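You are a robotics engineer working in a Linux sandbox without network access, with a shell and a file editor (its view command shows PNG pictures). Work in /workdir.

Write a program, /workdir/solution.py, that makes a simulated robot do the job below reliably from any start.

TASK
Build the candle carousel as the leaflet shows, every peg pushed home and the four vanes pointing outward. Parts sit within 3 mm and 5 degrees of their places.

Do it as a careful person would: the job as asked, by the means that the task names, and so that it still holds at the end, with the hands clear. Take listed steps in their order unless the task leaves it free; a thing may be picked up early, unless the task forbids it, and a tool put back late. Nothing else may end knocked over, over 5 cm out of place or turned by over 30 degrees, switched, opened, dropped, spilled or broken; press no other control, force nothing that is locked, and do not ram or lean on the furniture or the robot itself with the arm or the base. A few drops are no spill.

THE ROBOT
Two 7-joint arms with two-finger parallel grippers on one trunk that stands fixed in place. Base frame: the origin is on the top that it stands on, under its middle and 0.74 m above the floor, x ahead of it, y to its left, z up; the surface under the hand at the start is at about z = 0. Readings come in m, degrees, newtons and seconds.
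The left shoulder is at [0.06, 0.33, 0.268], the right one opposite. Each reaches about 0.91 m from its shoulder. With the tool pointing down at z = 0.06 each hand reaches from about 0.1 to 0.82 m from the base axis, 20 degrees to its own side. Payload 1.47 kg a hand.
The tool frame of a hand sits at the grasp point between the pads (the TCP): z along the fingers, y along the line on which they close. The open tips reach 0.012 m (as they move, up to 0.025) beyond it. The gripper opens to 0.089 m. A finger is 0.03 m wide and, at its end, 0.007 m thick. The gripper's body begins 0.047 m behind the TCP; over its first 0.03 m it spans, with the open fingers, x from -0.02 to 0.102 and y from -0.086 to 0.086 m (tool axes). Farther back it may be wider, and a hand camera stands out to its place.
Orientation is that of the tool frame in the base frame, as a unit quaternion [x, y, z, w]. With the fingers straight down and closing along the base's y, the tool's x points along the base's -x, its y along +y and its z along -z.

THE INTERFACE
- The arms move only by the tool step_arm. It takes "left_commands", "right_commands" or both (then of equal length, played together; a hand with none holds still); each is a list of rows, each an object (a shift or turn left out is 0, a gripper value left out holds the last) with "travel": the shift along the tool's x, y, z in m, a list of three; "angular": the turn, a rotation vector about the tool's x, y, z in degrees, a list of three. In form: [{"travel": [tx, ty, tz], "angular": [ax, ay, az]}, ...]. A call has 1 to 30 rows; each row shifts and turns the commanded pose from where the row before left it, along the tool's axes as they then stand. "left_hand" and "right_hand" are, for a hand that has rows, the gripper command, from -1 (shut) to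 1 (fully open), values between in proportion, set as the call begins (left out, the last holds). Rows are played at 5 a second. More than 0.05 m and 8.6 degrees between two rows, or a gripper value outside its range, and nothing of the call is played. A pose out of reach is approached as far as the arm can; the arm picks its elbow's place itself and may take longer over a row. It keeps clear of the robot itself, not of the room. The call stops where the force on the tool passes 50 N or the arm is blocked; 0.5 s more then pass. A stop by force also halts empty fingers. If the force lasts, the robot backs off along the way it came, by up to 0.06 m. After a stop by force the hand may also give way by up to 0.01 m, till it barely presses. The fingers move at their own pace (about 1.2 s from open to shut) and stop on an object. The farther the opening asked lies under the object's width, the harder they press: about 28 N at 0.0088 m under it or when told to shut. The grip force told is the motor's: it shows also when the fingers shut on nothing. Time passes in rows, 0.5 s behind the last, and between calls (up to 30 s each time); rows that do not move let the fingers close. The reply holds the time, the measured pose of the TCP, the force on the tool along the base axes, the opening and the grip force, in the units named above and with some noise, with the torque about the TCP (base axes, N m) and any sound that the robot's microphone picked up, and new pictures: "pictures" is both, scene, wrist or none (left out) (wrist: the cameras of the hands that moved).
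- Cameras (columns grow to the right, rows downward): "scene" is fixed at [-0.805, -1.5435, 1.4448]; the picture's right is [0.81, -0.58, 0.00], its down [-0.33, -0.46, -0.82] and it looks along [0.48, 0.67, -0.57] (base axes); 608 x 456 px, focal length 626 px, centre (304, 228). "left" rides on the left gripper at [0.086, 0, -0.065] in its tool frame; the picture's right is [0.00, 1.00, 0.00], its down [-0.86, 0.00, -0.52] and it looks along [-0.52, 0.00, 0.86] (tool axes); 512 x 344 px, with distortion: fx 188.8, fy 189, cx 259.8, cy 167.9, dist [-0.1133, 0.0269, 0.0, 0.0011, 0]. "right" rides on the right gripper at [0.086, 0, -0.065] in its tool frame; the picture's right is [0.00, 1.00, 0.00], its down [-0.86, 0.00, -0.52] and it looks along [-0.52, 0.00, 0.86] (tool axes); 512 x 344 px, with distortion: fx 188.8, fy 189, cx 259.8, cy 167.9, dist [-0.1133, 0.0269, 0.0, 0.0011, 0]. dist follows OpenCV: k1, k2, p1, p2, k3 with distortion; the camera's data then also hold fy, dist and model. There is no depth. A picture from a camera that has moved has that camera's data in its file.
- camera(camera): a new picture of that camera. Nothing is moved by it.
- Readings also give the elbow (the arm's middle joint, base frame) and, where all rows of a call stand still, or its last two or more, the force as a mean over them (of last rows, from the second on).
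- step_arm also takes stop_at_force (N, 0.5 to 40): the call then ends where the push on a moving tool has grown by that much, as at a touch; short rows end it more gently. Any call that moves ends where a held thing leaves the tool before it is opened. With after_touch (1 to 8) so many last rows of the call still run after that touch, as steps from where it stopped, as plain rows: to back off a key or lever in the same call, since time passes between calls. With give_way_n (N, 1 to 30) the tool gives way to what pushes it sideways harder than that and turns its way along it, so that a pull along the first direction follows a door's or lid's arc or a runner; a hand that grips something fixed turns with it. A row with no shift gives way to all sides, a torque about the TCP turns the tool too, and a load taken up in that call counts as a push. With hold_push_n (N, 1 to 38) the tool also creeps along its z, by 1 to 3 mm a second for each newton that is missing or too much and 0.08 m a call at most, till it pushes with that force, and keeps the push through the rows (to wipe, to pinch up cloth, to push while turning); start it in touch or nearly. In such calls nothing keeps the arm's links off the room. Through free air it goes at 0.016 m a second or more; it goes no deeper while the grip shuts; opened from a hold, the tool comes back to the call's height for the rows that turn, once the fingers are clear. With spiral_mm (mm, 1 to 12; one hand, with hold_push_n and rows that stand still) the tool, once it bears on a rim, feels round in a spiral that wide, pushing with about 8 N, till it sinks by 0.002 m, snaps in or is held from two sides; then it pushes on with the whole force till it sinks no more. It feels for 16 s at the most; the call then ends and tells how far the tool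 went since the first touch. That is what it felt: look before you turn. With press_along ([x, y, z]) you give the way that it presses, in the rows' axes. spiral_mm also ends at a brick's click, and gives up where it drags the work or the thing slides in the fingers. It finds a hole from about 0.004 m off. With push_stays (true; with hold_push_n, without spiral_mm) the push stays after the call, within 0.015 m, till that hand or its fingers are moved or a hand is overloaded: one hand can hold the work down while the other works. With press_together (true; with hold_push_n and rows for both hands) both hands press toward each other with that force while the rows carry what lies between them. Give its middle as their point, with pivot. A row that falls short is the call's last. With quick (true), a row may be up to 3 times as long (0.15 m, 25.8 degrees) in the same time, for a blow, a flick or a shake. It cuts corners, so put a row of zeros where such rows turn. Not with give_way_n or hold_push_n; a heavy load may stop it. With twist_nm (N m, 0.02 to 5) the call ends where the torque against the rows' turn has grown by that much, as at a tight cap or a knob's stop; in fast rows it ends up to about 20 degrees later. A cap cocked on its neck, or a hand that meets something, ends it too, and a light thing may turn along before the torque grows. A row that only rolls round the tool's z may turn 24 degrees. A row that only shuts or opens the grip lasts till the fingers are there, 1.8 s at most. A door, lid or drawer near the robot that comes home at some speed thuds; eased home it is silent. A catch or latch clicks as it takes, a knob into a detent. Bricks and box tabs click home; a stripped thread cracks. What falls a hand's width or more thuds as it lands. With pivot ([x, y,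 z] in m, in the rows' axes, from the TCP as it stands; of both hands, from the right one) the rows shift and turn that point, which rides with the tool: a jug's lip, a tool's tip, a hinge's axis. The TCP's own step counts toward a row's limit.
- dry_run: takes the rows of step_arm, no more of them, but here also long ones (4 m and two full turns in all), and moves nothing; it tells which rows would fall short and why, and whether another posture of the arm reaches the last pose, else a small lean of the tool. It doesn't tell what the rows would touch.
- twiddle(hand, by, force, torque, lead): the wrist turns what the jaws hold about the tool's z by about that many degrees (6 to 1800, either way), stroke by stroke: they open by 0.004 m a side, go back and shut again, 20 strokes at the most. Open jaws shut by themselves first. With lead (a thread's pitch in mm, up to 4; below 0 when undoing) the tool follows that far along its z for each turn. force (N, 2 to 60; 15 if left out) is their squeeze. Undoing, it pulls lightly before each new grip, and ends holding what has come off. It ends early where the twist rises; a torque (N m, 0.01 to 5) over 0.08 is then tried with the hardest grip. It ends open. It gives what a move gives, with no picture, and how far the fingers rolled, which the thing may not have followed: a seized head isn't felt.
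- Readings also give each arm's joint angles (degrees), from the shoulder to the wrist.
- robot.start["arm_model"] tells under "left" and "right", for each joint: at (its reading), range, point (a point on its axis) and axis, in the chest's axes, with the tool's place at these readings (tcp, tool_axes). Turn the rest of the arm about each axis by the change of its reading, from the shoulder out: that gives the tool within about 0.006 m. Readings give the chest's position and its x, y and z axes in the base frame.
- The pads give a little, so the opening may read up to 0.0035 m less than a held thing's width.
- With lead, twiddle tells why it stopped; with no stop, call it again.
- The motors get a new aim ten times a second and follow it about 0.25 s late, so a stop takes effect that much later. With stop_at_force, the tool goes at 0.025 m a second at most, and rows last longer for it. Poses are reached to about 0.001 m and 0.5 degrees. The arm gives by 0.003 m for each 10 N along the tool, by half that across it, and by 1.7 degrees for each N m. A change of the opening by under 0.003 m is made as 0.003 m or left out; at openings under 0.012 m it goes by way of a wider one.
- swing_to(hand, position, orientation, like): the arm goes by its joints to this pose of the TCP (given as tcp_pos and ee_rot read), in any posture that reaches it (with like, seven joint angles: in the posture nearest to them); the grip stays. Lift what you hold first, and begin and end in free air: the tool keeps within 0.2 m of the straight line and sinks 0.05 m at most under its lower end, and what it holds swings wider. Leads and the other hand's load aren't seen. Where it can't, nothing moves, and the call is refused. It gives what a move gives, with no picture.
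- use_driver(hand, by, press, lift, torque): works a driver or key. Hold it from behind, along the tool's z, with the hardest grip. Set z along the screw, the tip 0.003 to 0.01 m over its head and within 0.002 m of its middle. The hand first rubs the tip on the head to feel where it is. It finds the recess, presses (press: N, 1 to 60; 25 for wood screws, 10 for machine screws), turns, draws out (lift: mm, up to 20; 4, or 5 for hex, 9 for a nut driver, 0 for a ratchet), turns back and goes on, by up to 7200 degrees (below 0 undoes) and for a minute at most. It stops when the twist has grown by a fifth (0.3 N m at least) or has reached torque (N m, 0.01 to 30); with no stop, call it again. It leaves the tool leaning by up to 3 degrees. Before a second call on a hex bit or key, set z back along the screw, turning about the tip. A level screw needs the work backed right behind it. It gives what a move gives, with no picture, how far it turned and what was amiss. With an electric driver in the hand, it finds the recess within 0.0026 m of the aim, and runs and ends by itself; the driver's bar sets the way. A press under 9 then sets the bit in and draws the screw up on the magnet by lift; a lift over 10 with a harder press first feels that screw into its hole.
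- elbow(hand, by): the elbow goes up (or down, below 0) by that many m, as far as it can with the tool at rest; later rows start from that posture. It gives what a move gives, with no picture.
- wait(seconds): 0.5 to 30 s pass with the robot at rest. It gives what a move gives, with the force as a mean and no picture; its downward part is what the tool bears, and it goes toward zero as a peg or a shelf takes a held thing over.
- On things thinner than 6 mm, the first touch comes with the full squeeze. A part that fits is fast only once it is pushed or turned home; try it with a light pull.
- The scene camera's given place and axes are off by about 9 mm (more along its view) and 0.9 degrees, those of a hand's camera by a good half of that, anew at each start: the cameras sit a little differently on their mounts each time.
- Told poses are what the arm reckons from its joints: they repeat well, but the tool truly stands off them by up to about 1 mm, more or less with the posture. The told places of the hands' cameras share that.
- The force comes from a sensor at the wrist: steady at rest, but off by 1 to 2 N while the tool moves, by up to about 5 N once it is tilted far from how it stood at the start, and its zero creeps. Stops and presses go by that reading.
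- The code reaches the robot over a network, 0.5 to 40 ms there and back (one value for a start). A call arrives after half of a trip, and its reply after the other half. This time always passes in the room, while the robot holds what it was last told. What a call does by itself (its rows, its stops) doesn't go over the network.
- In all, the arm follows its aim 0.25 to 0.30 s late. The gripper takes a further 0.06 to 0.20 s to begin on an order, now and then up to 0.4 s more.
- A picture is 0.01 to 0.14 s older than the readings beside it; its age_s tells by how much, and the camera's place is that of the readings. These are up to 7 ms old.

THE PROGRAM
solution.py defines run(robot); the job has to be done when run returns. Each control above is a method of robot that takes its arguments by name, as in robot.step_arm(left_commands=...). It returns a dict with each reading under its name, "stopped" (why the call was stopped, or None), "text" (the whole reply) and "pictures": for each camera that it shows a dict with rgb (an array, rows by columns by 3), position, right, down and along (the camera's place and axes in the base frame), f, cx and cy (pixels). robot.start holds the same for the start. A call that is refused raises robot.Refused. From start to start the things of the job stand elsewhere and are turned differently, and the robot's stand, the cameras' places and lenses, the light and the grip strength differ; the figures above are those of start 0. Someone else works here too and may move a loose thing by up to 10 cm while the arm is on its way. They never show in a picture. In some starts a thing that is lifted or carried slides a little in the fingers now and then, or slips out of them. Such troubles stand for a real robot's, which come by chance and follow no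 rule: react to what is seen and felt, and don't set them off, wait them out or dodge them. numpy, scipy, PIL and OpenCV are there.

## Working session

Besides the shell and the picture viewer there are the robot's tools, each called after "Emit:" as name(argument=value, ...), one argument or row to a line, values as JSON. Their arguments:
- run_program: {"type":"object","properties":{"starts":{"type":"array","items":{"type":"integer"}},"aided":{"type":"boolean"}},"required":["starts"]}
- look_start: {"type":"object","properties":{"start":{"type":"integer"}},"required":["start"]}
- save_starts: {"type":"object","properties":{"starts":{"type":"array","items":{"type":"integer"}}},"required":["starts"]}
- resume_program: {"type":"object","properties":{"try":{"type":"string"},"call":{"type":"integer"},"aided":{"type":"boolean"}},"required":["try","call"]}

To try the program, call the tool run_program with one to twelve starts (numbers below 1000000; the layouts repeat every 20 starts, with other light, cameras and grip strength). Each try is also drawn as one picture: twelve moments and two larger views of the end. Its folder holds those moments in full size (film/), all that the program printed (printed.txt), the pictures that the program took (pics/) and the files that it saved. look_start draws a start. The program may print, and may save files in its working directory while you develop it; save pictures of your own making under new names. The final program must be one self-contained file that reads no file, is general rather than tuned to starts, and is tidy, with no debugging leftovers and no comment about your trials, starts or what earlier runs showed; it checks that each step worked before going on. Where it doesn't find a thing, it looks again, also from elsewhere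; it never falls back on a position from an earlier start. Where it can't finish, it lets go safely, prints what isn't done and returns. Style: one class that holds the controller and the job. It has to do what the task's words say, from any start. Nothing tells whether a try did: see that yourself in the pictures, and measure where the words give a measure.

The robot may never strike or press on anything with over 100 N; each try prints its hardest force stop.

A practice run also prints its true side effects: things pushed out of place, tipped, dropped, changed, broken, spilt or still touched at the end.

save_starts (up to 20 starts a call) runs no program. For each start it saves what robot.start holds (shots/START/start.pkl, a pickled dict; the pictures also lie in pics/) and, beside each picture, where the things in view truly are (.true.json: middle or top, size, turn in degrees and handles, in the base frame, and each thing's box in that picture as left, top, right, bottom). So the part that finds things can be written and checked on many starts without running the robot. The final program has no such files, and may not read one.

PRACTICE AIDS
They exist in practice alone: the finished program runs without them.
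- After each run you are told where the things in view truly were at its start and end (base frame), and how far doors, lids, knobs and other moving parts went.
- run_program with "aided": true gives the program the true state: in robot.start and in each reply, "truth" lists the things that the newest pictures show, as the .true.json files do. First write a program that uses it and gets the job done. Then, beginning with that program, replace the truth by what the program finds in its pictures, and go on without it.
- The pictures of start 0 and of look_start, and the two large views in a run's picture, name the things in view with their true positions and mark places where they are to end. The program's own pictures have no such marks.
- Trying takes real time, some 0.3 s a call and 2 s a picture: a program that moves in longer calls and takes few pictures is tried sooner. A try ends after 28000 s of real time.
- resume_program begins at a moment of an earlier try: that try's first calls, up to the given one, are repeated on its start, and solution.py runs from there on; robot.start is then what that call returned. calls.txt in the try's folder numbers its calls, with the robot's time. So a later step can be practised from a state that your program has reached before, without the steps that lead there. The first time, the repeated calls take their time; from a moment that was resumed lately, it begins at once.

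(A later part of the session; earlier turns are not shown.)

```bash
cd /workdir && ls -la && wc -l src/* && cat src/a_head.py src/b_model.py
```

```text
total 120
drwxr-xr-x  9 agent agent  4096 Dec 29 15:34 .
drwxr-xr-x 22 root  root   4096 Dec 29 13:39 ..
drwx------  3 agent agent  4096 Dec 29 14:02 .config
-rw-r--r--  1 agent agent   332 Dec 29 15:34 build.py
drwxr-xr-x  3 agent agent  4096 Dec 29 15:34 dev
drwxr-xr-x  2 agent agent  4096 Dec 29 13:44 pics
drwxr-xr-x 23 agent agent  4096 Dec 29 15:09 runs
drwxr-xr-x 22 agent agent  4096 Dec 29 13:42 shots
-rw-r--r--  1 agent agent 76515 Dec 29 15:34 solution.py
drwxr-xr-x  2 agent agent  4096 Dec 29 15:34 src
drwxr-xr-x  3 agent agent  4096 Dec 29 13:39 start0
-rw-r--r--  1 agent agent   670 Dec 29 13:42 tab.py
   94 src/a_head.py
  181 src/b_model.py
  189 src/c_parts.py
  213 src/d_see.py
  136 src/e_find.py
  109 src/f_plan.py
  563 src/g_job.py
 1485 total
"""Builds the candle carousel with the two hand cameras and the wrist force sensors.

Every part is a small model of convex solids.  A model is found in the pictures by colour and
then fitted to their edges; the same fit calibrates the cameras and measures how a part sits
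in the fingers.  Lengths are in millimetres, angles in degrees, poses are 4 x 4 matrices.
"""
import functools
import heapq
import itertools
from types import SimpleNamespace as Record

import cv2
import numpy as np
from scipy import ndimage
from scipy.spatial import ConvexHull
from scipy.spatial.transform import Rotation


# ------------------------------------------------------------------ poses

X, Y, Z = np.eye(3)


def shift(x=0.0, y=0.0, z=0.0):
    pose = np.eye(4)
    pose[:3, 3] = x, y, z
    return pose


def turn(axis, degrees):
    """Rotation about 'x', 'y', 'z' or about a unit vector."""
    if isinstance(axis, str):
        axis = np.eye(3)["xyz".index(axis)]
    pose = np.eye(4)
    pose[:3, :3] = cv2.Rodrigues(np.radians(degrees) * np.asarray(axis, float))[0]
    return pose


def turns(axis, *angles):
    return [turn(axis, angle) for angle in angles]


def from_twist(twist):
    """Pose from a shift and a rotation vector."""
    pose = turn(twist[3:], 1.0)
    pose[:3, 3] = twist[:3]
    return pose


def to_twist(pose):
    return np.r_[pose[:3, 3], Rotation.from_matrix(pose[:3, :3]).as_rotvec(degrees=True)]


def inverse(pose):
    result = np.eye(4)
    result[:3, :3] = pose[:3, :3].T
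    result[:3, 3] = -pose[:3, :3].T @ pose[:3, 3]
    return result


def rigid(pose):
    """The nearest pose whose axes are square to each other."""
    left, _, right = np.linalg.svd(pose[:3, :3])
    result = shift(*pose[:3, 3])
    result[:3, :3] = left @ right
    return result


def apart(a, b):
    """Distance and angle between two poses."""
    return np.linalg.norm(to_twist(inverse(a) @ b).reshape(2, 3), axis=1)


def carry(pose, points):
    return np.asarray(points, float) @ pose[:3, :3].T + pose[:3, 3]


def unit(vectors):
    return vectors / np.maximum(np.linalg.norm(vectors, axis=-1, keepdims=True), 1e-9)


def heading(vector):
    return np.degrees(np.arctan2(vector[1], vector[0]))


def wrap(angle, period=360.0):
    return (angle + period / 2) % period - period / 2


def lean(pose):
    """Angle between a pose's z axis and the vertical."""
    return np.degrees(np.arccos(np.clip(pose[2, 2], -1, 1)))


# ------------------------------------------------------------------ models

UNKNOWN, TABLE, FELT, WOOD, BROWN, GREEN, RED, BRASS, WAX, HOLE, STEEL, HAND = range(12)
SPACING = 1.5


def turned(profile, stuff, at=(0, 0)):
    """Cones about an upright axis through the (radius, height) pairs of a profile."""
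    return [Record(cone=(*at, z0, z1, r0, r1), stuff=stuff)
            for (r0, z0), (r1, z1) in zip(profile, profile[1:]) if z1 > z0]


def disc(radius, low, high, stuff, at=(0, 0)):
    return turned([(radius, low), (radius, high)], stuff, at)


def block(xs, ys, zs, stuff):
    return [Record(corners=np.array(list(itertools.product(xs, ys, zs)), float), stuff=stuff)]


def round_hole(radius, z, at=(0, 0)):
    return disc(radius, z - 0.03, z + 0.03, HOLE, at)


def square_hole(half, z, at):
    return block((at[0] - half, at[0] + half), (at[1] - half, at[1] + half), (z - 0.03, z + 0.03), HOLE)


def faces_and_edges(corners):
    hull = ConvexHull(corners)
    edges = {tuple(sorted(np.delete(face, k)))
             for i, face in enumerate(hull.simplices) for k, j in enumerate(hull.neighbors[i])
             if hull.equations[i, :3] @ hull.equations[j, :3] < 0.9999}
    return np.unique(hull.equations.round(6), axis=0), sorted(edges)


def model(*groups):
    """Joins solids into a model with samples along all lines that can show as edges."""
    solids = [solid for group in groups for solid in group]
    cones = [solid for solid in solids if hasattr(solid, "cone")]
    flats = [solid for solid in solids if hasattr(solid, "corners")]
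    points, tangents, flanks, planes, balls, rims = [], [], [], [], [], set()

    def stations(length):
        count = max(1, round(length / SPACING))
        return (np.arange(count) + 0.5) / count

    for solid in cones:
        x, y, z0, z1, r0, r1 = solid.cone
        balls.append([x, y, (z0 + z1) / 2, np.hypot(max(r0, r1), (z1 - z0) / 2)])
        thin = z1 - z0 < 0.1
        for radius, z in ((r0, z0), (r1, z1))[thin:]:
            if radius > 1 and (x, y, radius, z) not in rims:
                rims.add((x, y, radius, z))
                angle = 2 * np.pi * stations(2 * np.pi * radius)
                cos, sin = np.cos(angle), np.sin(angle)
                points.append(np.c_[x + radius * cos, y + radius * sin, z + 0 * cos])
                tangents.append(np.c_[-sin, cos, 0 * cos])
        if not thin:
            flanks += [(x, y, z0 + s * (z1 - z0), r0 + s * (r1 - r0), (r1 - r0) / (z1 - z0))
                       for s in stations(z1 - z0)]
    for solid in flats:
        faces, edges = faces_and_edges(solid.corners)
        planes.append(faces)
        middle = solid.corners.mean(0)
        balls.append([*middle, np.linalg.norm(solid.corners - middle, axis=1).max()])
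        for a, b in (solid.corners[list(edge)] for edge in edges):
            if np.linalg.norm(b - a) > 1:
                along = stations(np.linalg.norm(b - a))[:, None]
                points.append(a + along * (b - a))
                tangents.append(unit(b - a) + 0 * along)
    points = np.vstack(points)
    middle = (points.min(0) + points.max(0)) / 2
    return Record(cones=[solid.cone for solid in cones], planes=planes, balls=np.array(balls),
                  stuff=[solid.stuff for solid in cones + flats], points=points,
                  tangents=np.vstack(tangents), flanks=np.array(flanks).reshape(-1, 5), middle=middle,
                  half=points.max(0) - middle, radius=np.linalg.norm(points - middle, axis=1).max() + 2)


def hit_cone(cone, eye, rays):
    """Depths at which rays enter a cone, and the normals there."""
    x, y, z0, z1, r0, r1 = cone
    slope = (r1 - r0) / (z1 - z0)
    ex, ey, radius = eye[0] - x, eye[1] - y, r0 + slope * (eye[2] - z0)
    a = rays[:, 0] ** 2 + rays[:, 1] ** 2 - (slope * rays[:, 2]) ** 2
    b = ex * rays[:, 0] + ey * rays[:, 1] - slope * radius * rays[:, 2]
    with np.errstate(all="ignore"):
        side = (-b - np.sqrt(b * b - a * (ex * ex + ey * ey - radius * radius))) / a
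        height = eye[2] + side * rays[:, 2]
        side = np.where((height >= z0) & (height <= z1) & (side > 0), side, np.inf)
        down = rays[:, 2] < 0
        cap = (np.where(down, z1, z0) - eye[2]) / rays[:, 2]
        on_cap = np.hypot(ex + cap * rays[:, 0], ey + cap * rays[:, 1]) <= np.where(down, r1, r0)
        cap = np.where(on_cap & (cap > 0), cap, np.inf)
    depth = np.minimum(side, cap)
    reach = np.where(np.isfinite(depth), depth, 0)[:, None]
    normal = unit(np.c_[unit([ex, ey] + reach * rays[:, :2]), np.full(len(rays), -slope)])
    normal[cap < side] = np.outer(np.where(down, 1, -1), [0, 0, 1])[cap < side]
    return depth, normal


def hit_planes(planes, eye, rays):
    """Depths at which rays enter a convex solid with flat faces, and the normals there."""
    rate = rays @ planes[:, :3].T
    rate[np.abs(rate) < 1e-12] = 1e-12
    depth = -(planes[:, :3] @ eye + planes[:, 3]) / rate
    entry = np.where(rate < 0, depth, -np.inf)
    near, far = entry.max(1), np.where(rate > 0, depth, np.inf).min(1)
    return np.where((near <= far) & (near > 0), near, np.inf), planes[entry.argmax(1), :3]


def cast(placed, rays):
    """What rays from a camera meet first; placed holds (model, pose in the camera's frame)."""
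    hit = Record(depth=np.full(len(rays), np.inf), owner=np.full(len(rays), -1),
                 stuff=np.full(len(rays), UNKNOWN), normal=np.zeros((len(rays), 3)))

    def through(ball, radius, directions):
        return np.flatnonzero(directions @ ball > np.sqrt(ball @ ball - radius ** 2)
                              if ball @ ball > radius ** 2 else np.ones(len(directions), bool))

    for owner, (shape, pose) in enumerate(placed):
        close = through(carry(pose, shape.middle), shape.radius, rays)
        if not len(close):
            continue
        eye, local = inverse(pose)[:3, 3], rays[close] @ pose[:3, :3]
        for k, solid in enumerate(shape.cones + shape.planes):
            some = through(shape.balls[k, :3] - eye, shape.balls[k, 3], local)
            if len(some):
                depth, normal = (hit_cone if k < len(shape.cones) else hit_planes)(solid, eye, local[some])
                first = depth < hit.depth[close[some]]
                index = close[some[first]]
                hit.depth[index], hit.owner[index], hit.stuff[index] = depth[first], owner, shape.stuff[k]
                hit.normal[index] = normal[first] @ pose[:3, :3].T
    return hit


def outline(shape, eye):
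    """Edge samples of a model with the outlines that its cones show to an eye."""
    x, y, z, radius, slope = shape.flanks.T
    away = np.hypot(eye[0] - x, eye[1] - y)
    cos = (radius + slope * (eye[2] - z)) / np.maximum(away, 1e-6)
    seen = np.abs(cos) < 1
    points, tangents = [shape.points], [shape.tangents]
    for side in (-1, 1):
        angle = np.arctan2(eye[1] - y, eye[0] - x) + side * np.arccos(np.clip(cos, -1, 1))
        points.append(np.c_[x + radius * np.cos(angle), y + radius * np.sin(angle), z][seen])
        tangents.append(unit(np.c_[slope * np.cos(angle), slope * np.sin(angle), 1 + 0 * z])[seen])
    return np.vstack(points), np.vstack(tangents)




def clearance(shape, pose, points, limit=30.0):
    """Distances, up to a limit, from points to a model; below zero inside it.  Holes count as filled."""
    local = carry(inverse(pose), points)
    result = np.full(len(local), limit)
    close = np.flatnonzero((np.abs(local - shape.middle) < shape.half + limit).all(1))
    if len(close):
        local = local[close]
        gaps = [result[close]] + [(local @ faces[:, :3].T + faces[:, 3]).max(1) for faces in shape.planes]
        if shape.cones:
            x, y, z0, z1, r0, r1 = np.array(shape.cones).T[..., None]
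            z = local[:, 2]
            aside = np.hypot(local[:, 0] - x, local[:, 1] - y) - r0 - (r1 - r0) * np.clip((z - z0) / (z1 - z0), 0, 1)
            beyond = np.maximum(z0 - z, z - z1)
            gaps.append(np.where((aside > 0) & (beyond > 0), np.hypot(aside, beyond), np.maximum(aside, beyond)).min(0))
        result[close] = np.min(gaps, axis=0)
    return result


def skin(shape, eyes, count):
    """Points of a model's surface as seen from several eyes, with their normals and stuffs."""
    random, found = np.random.default_rng(0), []
    for eye in eyes:
        aims = random.uniform(shape.points.min(0), shape.points.max(0), (4 * count, 3))
        rays = unit(aims - eye)
        hit = cast([(shape, shift(*-eye))], rays)
        met = hit.owner == 0
        found.append(np.c_[eye + hit.depth[met, None] * rays[met], hit.normal[met], hit.stuff[met]])
    found = random.permutation(np.vstack(found))[:count]
    return found[:, :3], found[:, 3:6], found[:, 6].astype(int)
```

```bash
cd /workdir && cat src/c_parts.py src/f_plan.py
```

```text
# ------------------------------------------------------------------ the kit

SOCKETS = [(-50, 0), (50, 0)]
CUPS = [(x, y) for x in (-43.8, 43.8) for y in (-52.1, 52.1)]
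VANE_RACK = [(-75 + 60 * k, -183) for k in range(4)]
CANDLE_RACK = [(-60, 140 + 45 * k) for k in range(4)]
PILLAR_RACK = [(25, 215), (25, 270)]
SPINDLE_RACK = (30, 140)
FELT_LEVEL, BASE_LEVEL = 12.0, 16.0

BOARD = model(
    block((-150, 150), (-330, 330), (0, 11.95), WOOD), block((-142.5, 142.5), (-322.5, 322.5), (11.9, 12), FELT),
    block((-95.2, 125.3), (-209.2, -171.2), (12, 27), WOOD), *[square_hole(3.5, 27, at) for at in VANE_RACK],
    block((-75.1, -45.1), (120.2, 295.3), (12, 24), WOOD), *[round_hole(7.3, 24, at) for at in CANDLE_RACK],
    block((10, 40), (195.3, 290.3), (12, 27), WOOD), *[round_hole(4.3, 27, at) for at in PILLAR_RACK],
    disc(20, 12, 27.2, WOOD, SPINDLE_RACK), round_hole(2.8, 27.2, SPINDLE_RACK))
BASE = model(
    turned([(86, 2.5), (86, 10), (82, 16.1)], BROWN), disc(9, 16.1, 28, BRASS), round_hole(2.7, 28),
    *[disc(12, 16.1, 31, GREEN, at) + round_hole(4.1, 31, at) for at in SOCKETS],
    *[turned([(13.8, 16.1), (13.8, 19.7), (10.1, 19.7), (10.1, 30.6)], BRASS, at) + round_hole(7.1, 30.6, at)
      for at in CUPS])
SPINDLE = model(
    turned([(1.2, 0), (2, 1.5), (2, 16)], STEEL), disc(29, 16, 21, WOOD),
    turned([(3.9, 21), (3.9, 154.8), (2.3, 154.8), (2.3, 178.5), (1.2, 180)], BRASS),
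    *[turned([(7.7, 26), (0.5, 60.3)], GREEN, carry(turn("z", angle), (19, 0, 0))[:2]) for angle in (30, 150, 270)])
PILLAR_HALF = [(2.8, 0), (3.9, 1.5), (3.9, 14), (8, 14), (8, 25.3), (5.6, 29.5), (7.7, 33), (5.8, 37), (7.5, 55)]
PILLAR = model(turned(PILLAR_HALF + [(7.9, 69)] + [(r, 138 - z) for r, z in PILLAR_HALF[::-1]], WOOD))
YOKE = model(block((-64, 64), (-12, 12), (0, 16), GREEN),
             *[round_hole(4.2, z, (x, 0)) for x in (-50, 0, 50) for z in (0, 16)])
CANDLE = model(turned([(7, 0), (7, 68.2), (2, 75)], WAX))
HUB = model(disc(28.5, 0, 20, RED), round_hole(2.4, 0), round_hole(2.4, 20),
            *[square_hole(3.5, 20, at) for at in ((18, 0), (0, 18), (-18, 0), (0, -18))])
BLADE_HALF = [(31.5, 8.1), (81.3, 22.6), (86.6, 20.6), (90.9, 9.4)]
BLADE_FRAME = shift(z=5.9) @ turn("x", 27.6)
BLADE = carry(BLADE_FRAME, [(x, side * y, z) for x, y in BLADE_HALF + [(93.1, 0)] for side in (-1, 1) for z in (-0.8, 0.8)])
VANE = model(block((-4, 31.5), (-6, 6), (0, 11.2), WOOD), block((-3.3, 3.3), (-3.3, 3.3), (-12.2, 0), WOOD),
             [Record(corners=np.unique(BLADE, axis=0), stuff=WOOD)])


# ------------------------------------------------------------------ the robot and its surroundings

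DOWN = np.diag([-1.0, 1.0, -1.0, 1.0])
MOUNT = shift(86, 0, -65) @ turn("y", -31.13) @ turn("z", 90)
MOUNT_SPREAD = (5, 5, 12, 0.7, 0.7, 0.7)
ARM_SPREAD = (0.5, 0.5, 0.5, 0.1, 0.1, 0.1)
WIDE_OPEN = 89.0

# Boxes round a finger (from its tip) and round the rest of the hand, each with the pitch of its test points.
FINGER_BOXES = [((-15.5, 15.5), (0, 8), (-18, 0), 3), ((-15.5, 15.5), (0, 14), (-48, -18), 5),
                ((-19, 19), (3, 25), (-62, -36), 8), ((-19, 19), (15, 42), (-80, -46), 8)]
BODY_BOXES = [((-25, 25), (-52, 52), (-64, -47), 9), ((-38, 38), (-54, 54), (-150, -64), 13),
              ((70, 104), (-15, 15), (-90, -47), 9), ((35, 95), (-15, 15), (-125, -75), 15),
              ((-55, -35), (-18, 18), (-120, -85), 15), ((-48, 48), (-48, 48), (-290, -150), 24)]
FINGER = model(*[block(*box[:3], HAND) for box in FINGER_BOXES])
BODY = model(*[block(*box[:3], HAND) for box in BODY_BOXES])
PALM = model(block((-38, 38), (-60, 60), (-120, -47), HAND))
STAND = model(block((-150, 900), (-700, 700), (-40, 0), UNKNOWN), disc(70, 0, 700, UNKNOWN, (-10, 0)),
              disc(66, 0, 300, UNKNOWN, (60, 330)), disc(66, 0, 300, UNKNOWN, (60, -330)))


def bank(foot, ys, top):
    """The room taken by something that leans back from beyond the board's far rim."""
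    return [Record(stuff=UNKNOWN, corners=np.array(
        [(x, y, z) for y in ys for x, z in ((foot, 0), (foot + 0.36 * top, top), (400, top), (400, 0))], float))]


BEYOND = model(bank(155, (-450, 80), 275), bank(180, (80, 400), 110))


def finger_reach(opening):
    """How far the fingertips stand beyond the TCP."""
    return 25.0 - 13.0 * (max(opening, 0) / WIDE_OPEN) ** 2.3


def finger_poses(opening):
    tip = shift(0, opening / 2, finger_reach(opening))
    return [tip, turn("z", 180) @ tip]


def hand_solids(opening, body=PALM):
    return [(FINGER, pose) for pose in finger_poses(opening)] + [(body, np.eye(4))]


def shell(boxes):
    """Grids of points on the faces of boxes."""
    points = []
    for *sides, pitch in boxes:
        grid = np.array(list(itertools.product(*[np.linspace(a, b, int(np.ceil((b - a) / pitch)) + 1) for a, b in sides])))
        points.append(grid[(grid[..., None] == np.array(sides)).any((1, 2))])
    return np.vstack(points)


TIP_POINTS, LINK_POINTS, BODY_POINTS = shell(FINGER_BOXES[:2]), shell(FINGER_BOXES[2:]), shell(BODY_BOXES)


@functools.lru_cache
def hand_points(opening):
    """Test points on the fingertips, and on the rest of the hand."""
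    poses = finger_poses(opening)
    return (np.vstack([carry(pose, TIP_POINTS) for pose in poses]),
            np.vstack([carry(pose, LINK_POINTS) for pose in poses] + [BODY_POINTS]))


@functools.lru_cache
def hand_corners(opening):
    points = np.vstack(hand_points(opening))
    return points[ConvexHull(points).vertices]


# ------------------------------------------------------------------ kinds of part

def about(shape, pose):
    """A turn about a model's middle."""
    return shift(*shape.middle) @ pose @ shift(*-shape.middle)


def resting(shape, attitude):
    """A model in an attitude with its middle over the origin and its foot on z = 0."""
    x, y, _ = carry(attitude, shape.middle)
    return shift(-x, -y, -carry(attitude, shape.points)[:, 2].min()) @ attitude


def grips(site, closing, width, cost=0.0, depths=(4,), final=True):
    """Grasps of a site from all sides.  The site lies a depth up the pads, at their middle or near a corner.

    A final grasp is fit for setting the part into its seat; the others only for handing it over.
    """
    closing, found = np.asarray(closing, float), []
    first = unit(np.cross(closing, np.cross(X if abs(closing[2]) > 0.99 else -Z, closing)))
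    places = [(depth, 0) for depth in depths] + [(depths[-1], -10), (depths[-1], 10)]
    for angle, flip, (rank, (depth, aside)) in itertools.product(range(0, 360, 15), (1, -1), enumerate(places)):
        pose = shift(*site)
        along = carry(turn(closing, angle), first)
        pose[:3, :3] = np.c_[np.cross(flip * closing, along), flip * closing, along]
        found.append(Record(pose=pose @ shift(-aside, 0, depth - finger_reach(width)), width=width, site=np.array(site),
                            cost=cost + 1.5 * min(rank, 2), final=final and along[2] < -0.2))
    return found


def make_kind(name, shape, stuff, attitudes, twins=(), count=1, grasps=(), seats=(), racks=(), folds=1, reversible=False,
              entry=14, hover=12, aside=0, play=(0.3, 0.3, 0.3, 1, 1, 1), cell=3, yaw_step=15, levels=(0, 6, 12, 20, 28),
              spread=(8, 8, 5, 10, 10, 15)):
    """What is known of a kind of part.

    attitudes: how it can lie; twins: turns that leave it looking much the same; folds, reversible: its symmetry;
    entry: how far over its seat it begins to engage; hover, aside: where the camera sees it and its seat;
    play: how it can move when seated; the rest steers the search for it.
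    """
    rests = [resting(shape, attitude) for attitude in attitudes]
    ceiling = min(max(carry(rest, shape.points)[:, 2].max() for rest in rests) + levels[-1] + 2 * cell, 150)
    symmetries = [spin @ about(shape, flip) for spin in turns("z", *np.arange(folds) * 360 / folds)
                  for flip in turns("x", 0, 180)[:1 + reversible]]
    return Record(name=name, model=shape, stuff=stuff, rests=rests, twins=[about(shape, twin) for twin in twins],
                  count=count, grasps=grasps, seats=seats, racks=racks, folds=folds, reversible=reversible,
                  symmetries=np.array(symmetries), entry=entry, hover=hover, aside=aside, play=play, cell=cell,
                  yaw_step=yaw_step, levels=levels, spread=spread, ceiling=ceiling)


ROUND = 24
KINDS = {kind.name: kind for kind in (
    make_kind("board", BOARD, FELT, turns("y", 0), cell=6, yaw_step=3, levels=(0,), spread=(20, 20, 0.01, 0.01, 0.01, 5)),
    make_kind("base", BASE, BROWN, turns("y", 0), turns("z", -8, 8), cell=4, yaw_step=5, levels=(14.5,),
              spread=(20, 20, 1, 0.5, 0.5, 10)),
    make_kind("spindle", SPINDLE, GREEN, turns("y", 0, 99.6), turns("z", 30, 60, 90), folds=ROUND, entry=12,
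              grasps=grips((0, 0, 143), Y, 7.8, depths=(9, 4)) + grips((0, 0, 95), Y, 7.8, 3, depths=(9, 4)),
              seats=[shift(z=16)], racks=[shift(*SPINDLE_RACK, FELT_LEVEL) @ turn("z", -90)], play=(0.4, 0.4, 0.3, 4, 4, 20)),
    make_kind("pillar", PILLAR, WOOD, turns("y", 0, 78, 90), count=2, folds=ROUND, reversible=True, yaw_step=10,
              grasps=grips((0, 0, 108), Y, 16, depths=(15, 4)) + grips((0, 0, 69), Y, 16, 4),
              seats=[shift(*at, 17) for at in SOCKETS], racks=[shift(*at, FELT_LEVEL + 1) for at in PILLAR_RACK]),
    make_kind("yoke", YOKE, GREEN, turns("y", 0, 12, 90) + turns("x", 90), turns("x", 45, 90), folds=2, reversible=True,
              yaw_step=10, entry=55, aside=30, seats=[shift(z=141)],
              grasps=grips((0, 0, 8), Y, 24) + grips((44, 0, 8), Y, 24, final=False) + grips((44, 0, 8), Z, 16, final=False)),
    make_kind("candle", CANDLE, WAX, turns("y", 0, 75, 90, 105), turns("x", 180), count=4, folds=ROUND, entry=15,
              grasps=grips((0, 0, 56), Y, 14, depths=(8, 4)) + grips((0, 0, 14), Y, 14, final=False),
              seats=[shift(*at, 16) for at in CUPS], racks=[shift(*at, FELT_LEVEL) for at in CANDLE_RACK]),
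    make_kind("hub", HUB, RED, turns("y", 0, 90), turns("z", 15, 30, 45, 60, 75) + turns("x", 180), folds=4, entry=25,
              hover=38, seats=[shift(z=171) @ turn("z", 45)], play=(0.5, 0.5, 0.4, 1, 1, 10),
              grasps=[grasp for spin in turns("z", 0, 22.5, 45, 67.5) for grasp in grips((0, 0, 10), spin[:3, 1], 57, depths=(5,))
                      + grips(17 * spin[:3, 0] + 10 * Z, Z, 20, depths=(8,), final=False)]),
    make_kind("vane", VANE, WOOD, [pitch @ roll for pitch in turns("y", -12, 0, 12) for roll in turns("x", *range(0, 360, 30))],
              turns("x", *range(30, 360, 30)), count=4, entry=12.2, spread=(8, 8, 5, 20, 20, 15), play=(0.4, 0.4, 0.6, 1.5, 3, 3),
              seats=[spin @ shift(18, 0, 20) for spin in turns("z", 0, 90, 180, 270)],
              racks=[shift(*at, 28.3) @ turn("z", -90) @ turn("y", 3) for at in VANE_RACK],
              grasps=grips((11, 0, 5.6), Y, 12, depths=(3.5,))
              + grips(carry(BLADE_FRAME, (72, -10, 0)), BLADE_FRAME[:3, 2], 1.6, final=False)
              + grips(carry(BLADE_FRAME, (72, 10, 0)), BLADE_FRAME[:3, 2], 1.6, final=False)
              + grips((0, 0, -8), X, 6.6, 2, final=False) + grips((0, 0, -8), Y, 6.6, 2, final=False)
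              + grips((21, 0, 5.6), Z, 11.2, 4, depths=(3,), final=False)))}
ORDER = ("spindle", "pillar", "yoke", "candle", "hub", "vane")


# ------------------------------------------------------------------ planning

BACK = 60.0
WRIST_LENGTH = 270.0


def bearings(hand, poses):
    """For tool poses: their tilt vectors, the yaw at which the wrist is centred, and the wrist's turn from there."""
    along = poses[:, :3, 2]
    tilts = unit(np.cross(-Z, along)) * np.degrees(np.arccos(np.clip(-along[:, 2:], -1, 1)))
    level = Rotation.from_rotvec(-tilts, degrees=True).apply(poses[:, :3, 0])
    centre = heading((poses[:, :3, 3] - WRIST_LENGTH * along - hand.shoulder).T) + 180 - 9 * hand.side
    return tilts, centre, wrap(heading(-level.T) - centre)


def strain(hand, poses):
    """How awkward tool poses are for an arm: tilted, at the end of the wrist's turn, too near or too far."""
    tilts, _, twist = bearings(hand, poses)
    reach = np.linalg.norm((poses[:, :3, 3] - WRIST_LENGTH * poses[:, :3, 2] - hand.shoulder)[:, :2], axis=1)
    return (np.linalg.norm(tilts, axis=1) / 20) ** 2 + (np.abs(twist) / 150) ** 2 + (np.maximum(np.abs(twist) - 135, 0) / 8) ** 2 \
        + (np.maximum(210 - reach, 0) / 18) ** 2 + (np.maximum(reach - 420, 0) / 70) ** 2


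def line(start, goal, pitch, angle):
    """Poses along the straight way to a goal, at most a pitch and an angle apart."""
    count = int(max(apart(start, goal) / (pitch, angle))) + 1
    twist = to_twist(inverse(start) @ goal)
    return [start @ from_twist(twist * (k + 1) / count) for k in range(count)]


def sweep(hand, start, goal, pitch, angle):
    """Like line, from the hand's present attitude, but turning the way round that the wrist can."""
    tilts, centre, twist = bearings(hand, np.array([start, goal]))
    if min(abs(twist[0]), abs(hand.roll)) > 125 and twist[0] * hand.roll * hand.side < 0:
        twist[0] -= 360 * np.sign(twist[0])
    a, b = np.c_[[start[:3, 3], goal[:3, 3]], tilts, centre + twist]
    count = int(max(np.linalg.norm((b - a)[:3]) / pitch, (np.linalg.norm((b - a)[3:6]) + abs(b[6] - a[6])) / angle)) + 1
    return [from_twist(way[:6]) @ turn("z", way[6]) @ DOWN for way in np.linspace(a, b, count + 1)[1:]]


def backed(pose, distance=BACK):
    return pose @ shift(z=-distance)


def withdrawal(pose):
    return [backed(pose, distance) for distance in (0, 12, 26, 42, BACK)]


def room(obstacles, poses, points):
    """Least distance between obstacles and points that ride through poses."""
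    spots = np.vstack([carry(pose, points) for pose in poses])
    low, high = spots.min(0) - 30, spots.max(0) + 30
    least = 30.0
    for shape, pose in obstacles:
        middle = carry(pose, shape.middle)
        if np.linalg.norm(middle - middle.clip(low, high)) < shape.radius:
            least = min(least, clearance(shape, pose, spots).min())
    return least


def crowding(obstacles, poses, opening, least=0.8):
    """Cost of the hand's nearness to obstacles at poses, or None where it would touch them."""
    tips, body = hand_points(opening)
    gap = room(obstacles, poses, tips)
    space = room(obstacles, poses, body) if gap > least else 0
    return 8 * np.exp(-gap / 2.5) + 12 * np.exp((4 - space) / 6) if space > 4 else None


def grasp_cost(obstacles, shape, pose, option):
    """Cost of closing on a part at option.pose, or None where there is no room; sets option.opening."""
    width = option.grasp.width
    if room([(shape, pose)], [option.pose], hand_points(width + 3)[0]) < 1 or crowding(obstacles, [option.pose], width) is None:
        return None
    for extra, cost in ((18, 0), (12, 2), (8, 5)):
        option.opening = max(width + extra, 13)
        way = withdrawal(option.pose)
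        crowded = crowding(obstacles, way, option.opening)
        if crowded is not None and crowding([(shape, pose)], way, option.opening) is not None:
            return cost + crowded
    return None


def grasp_options(thing, grasps, floor=-np.inf):
    """All tool poses for grasps of a thing, but those that take the hand under a floor level."""
    pose = thing.pose
    if thing.kind.folds == ROUND:
        pose = pose @ turn("z", heading(pose[2, :3] if 20 < lean(pose) < 160 else pose[0, :3]))
    for grasp in grasps:
        poses = pose @ thing.kind.symmetries @ grasp.pose
        lowest = (poses[:, 2, :3] @ hand_corners(grasp.width + 8).T).min(1) + poses[:, 2, 3]
        yield grasp, poses[lowest > floor]


def cheapest(options, *tests, patience=4000):
    """The option of least cost.  Each test adds to an option's cost or rules it out, and is run only when needed."""
    heap = [(option.cost, k, 0) for k, option in enumerate(options)]
    heapq.heapify(heap)
    while heap and patience > 0:
        cost, k, passed = heapq.heappop(heap)
        if passed == len(tests):
            options[k].cost = cost
            return options[k]
        extra = tests[passed](options[k])
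        patience -= 10 ** passed
        if extra is not None:
            heapq.heappush(heap, (cost + extra, k, passed + 1))
    return None
```

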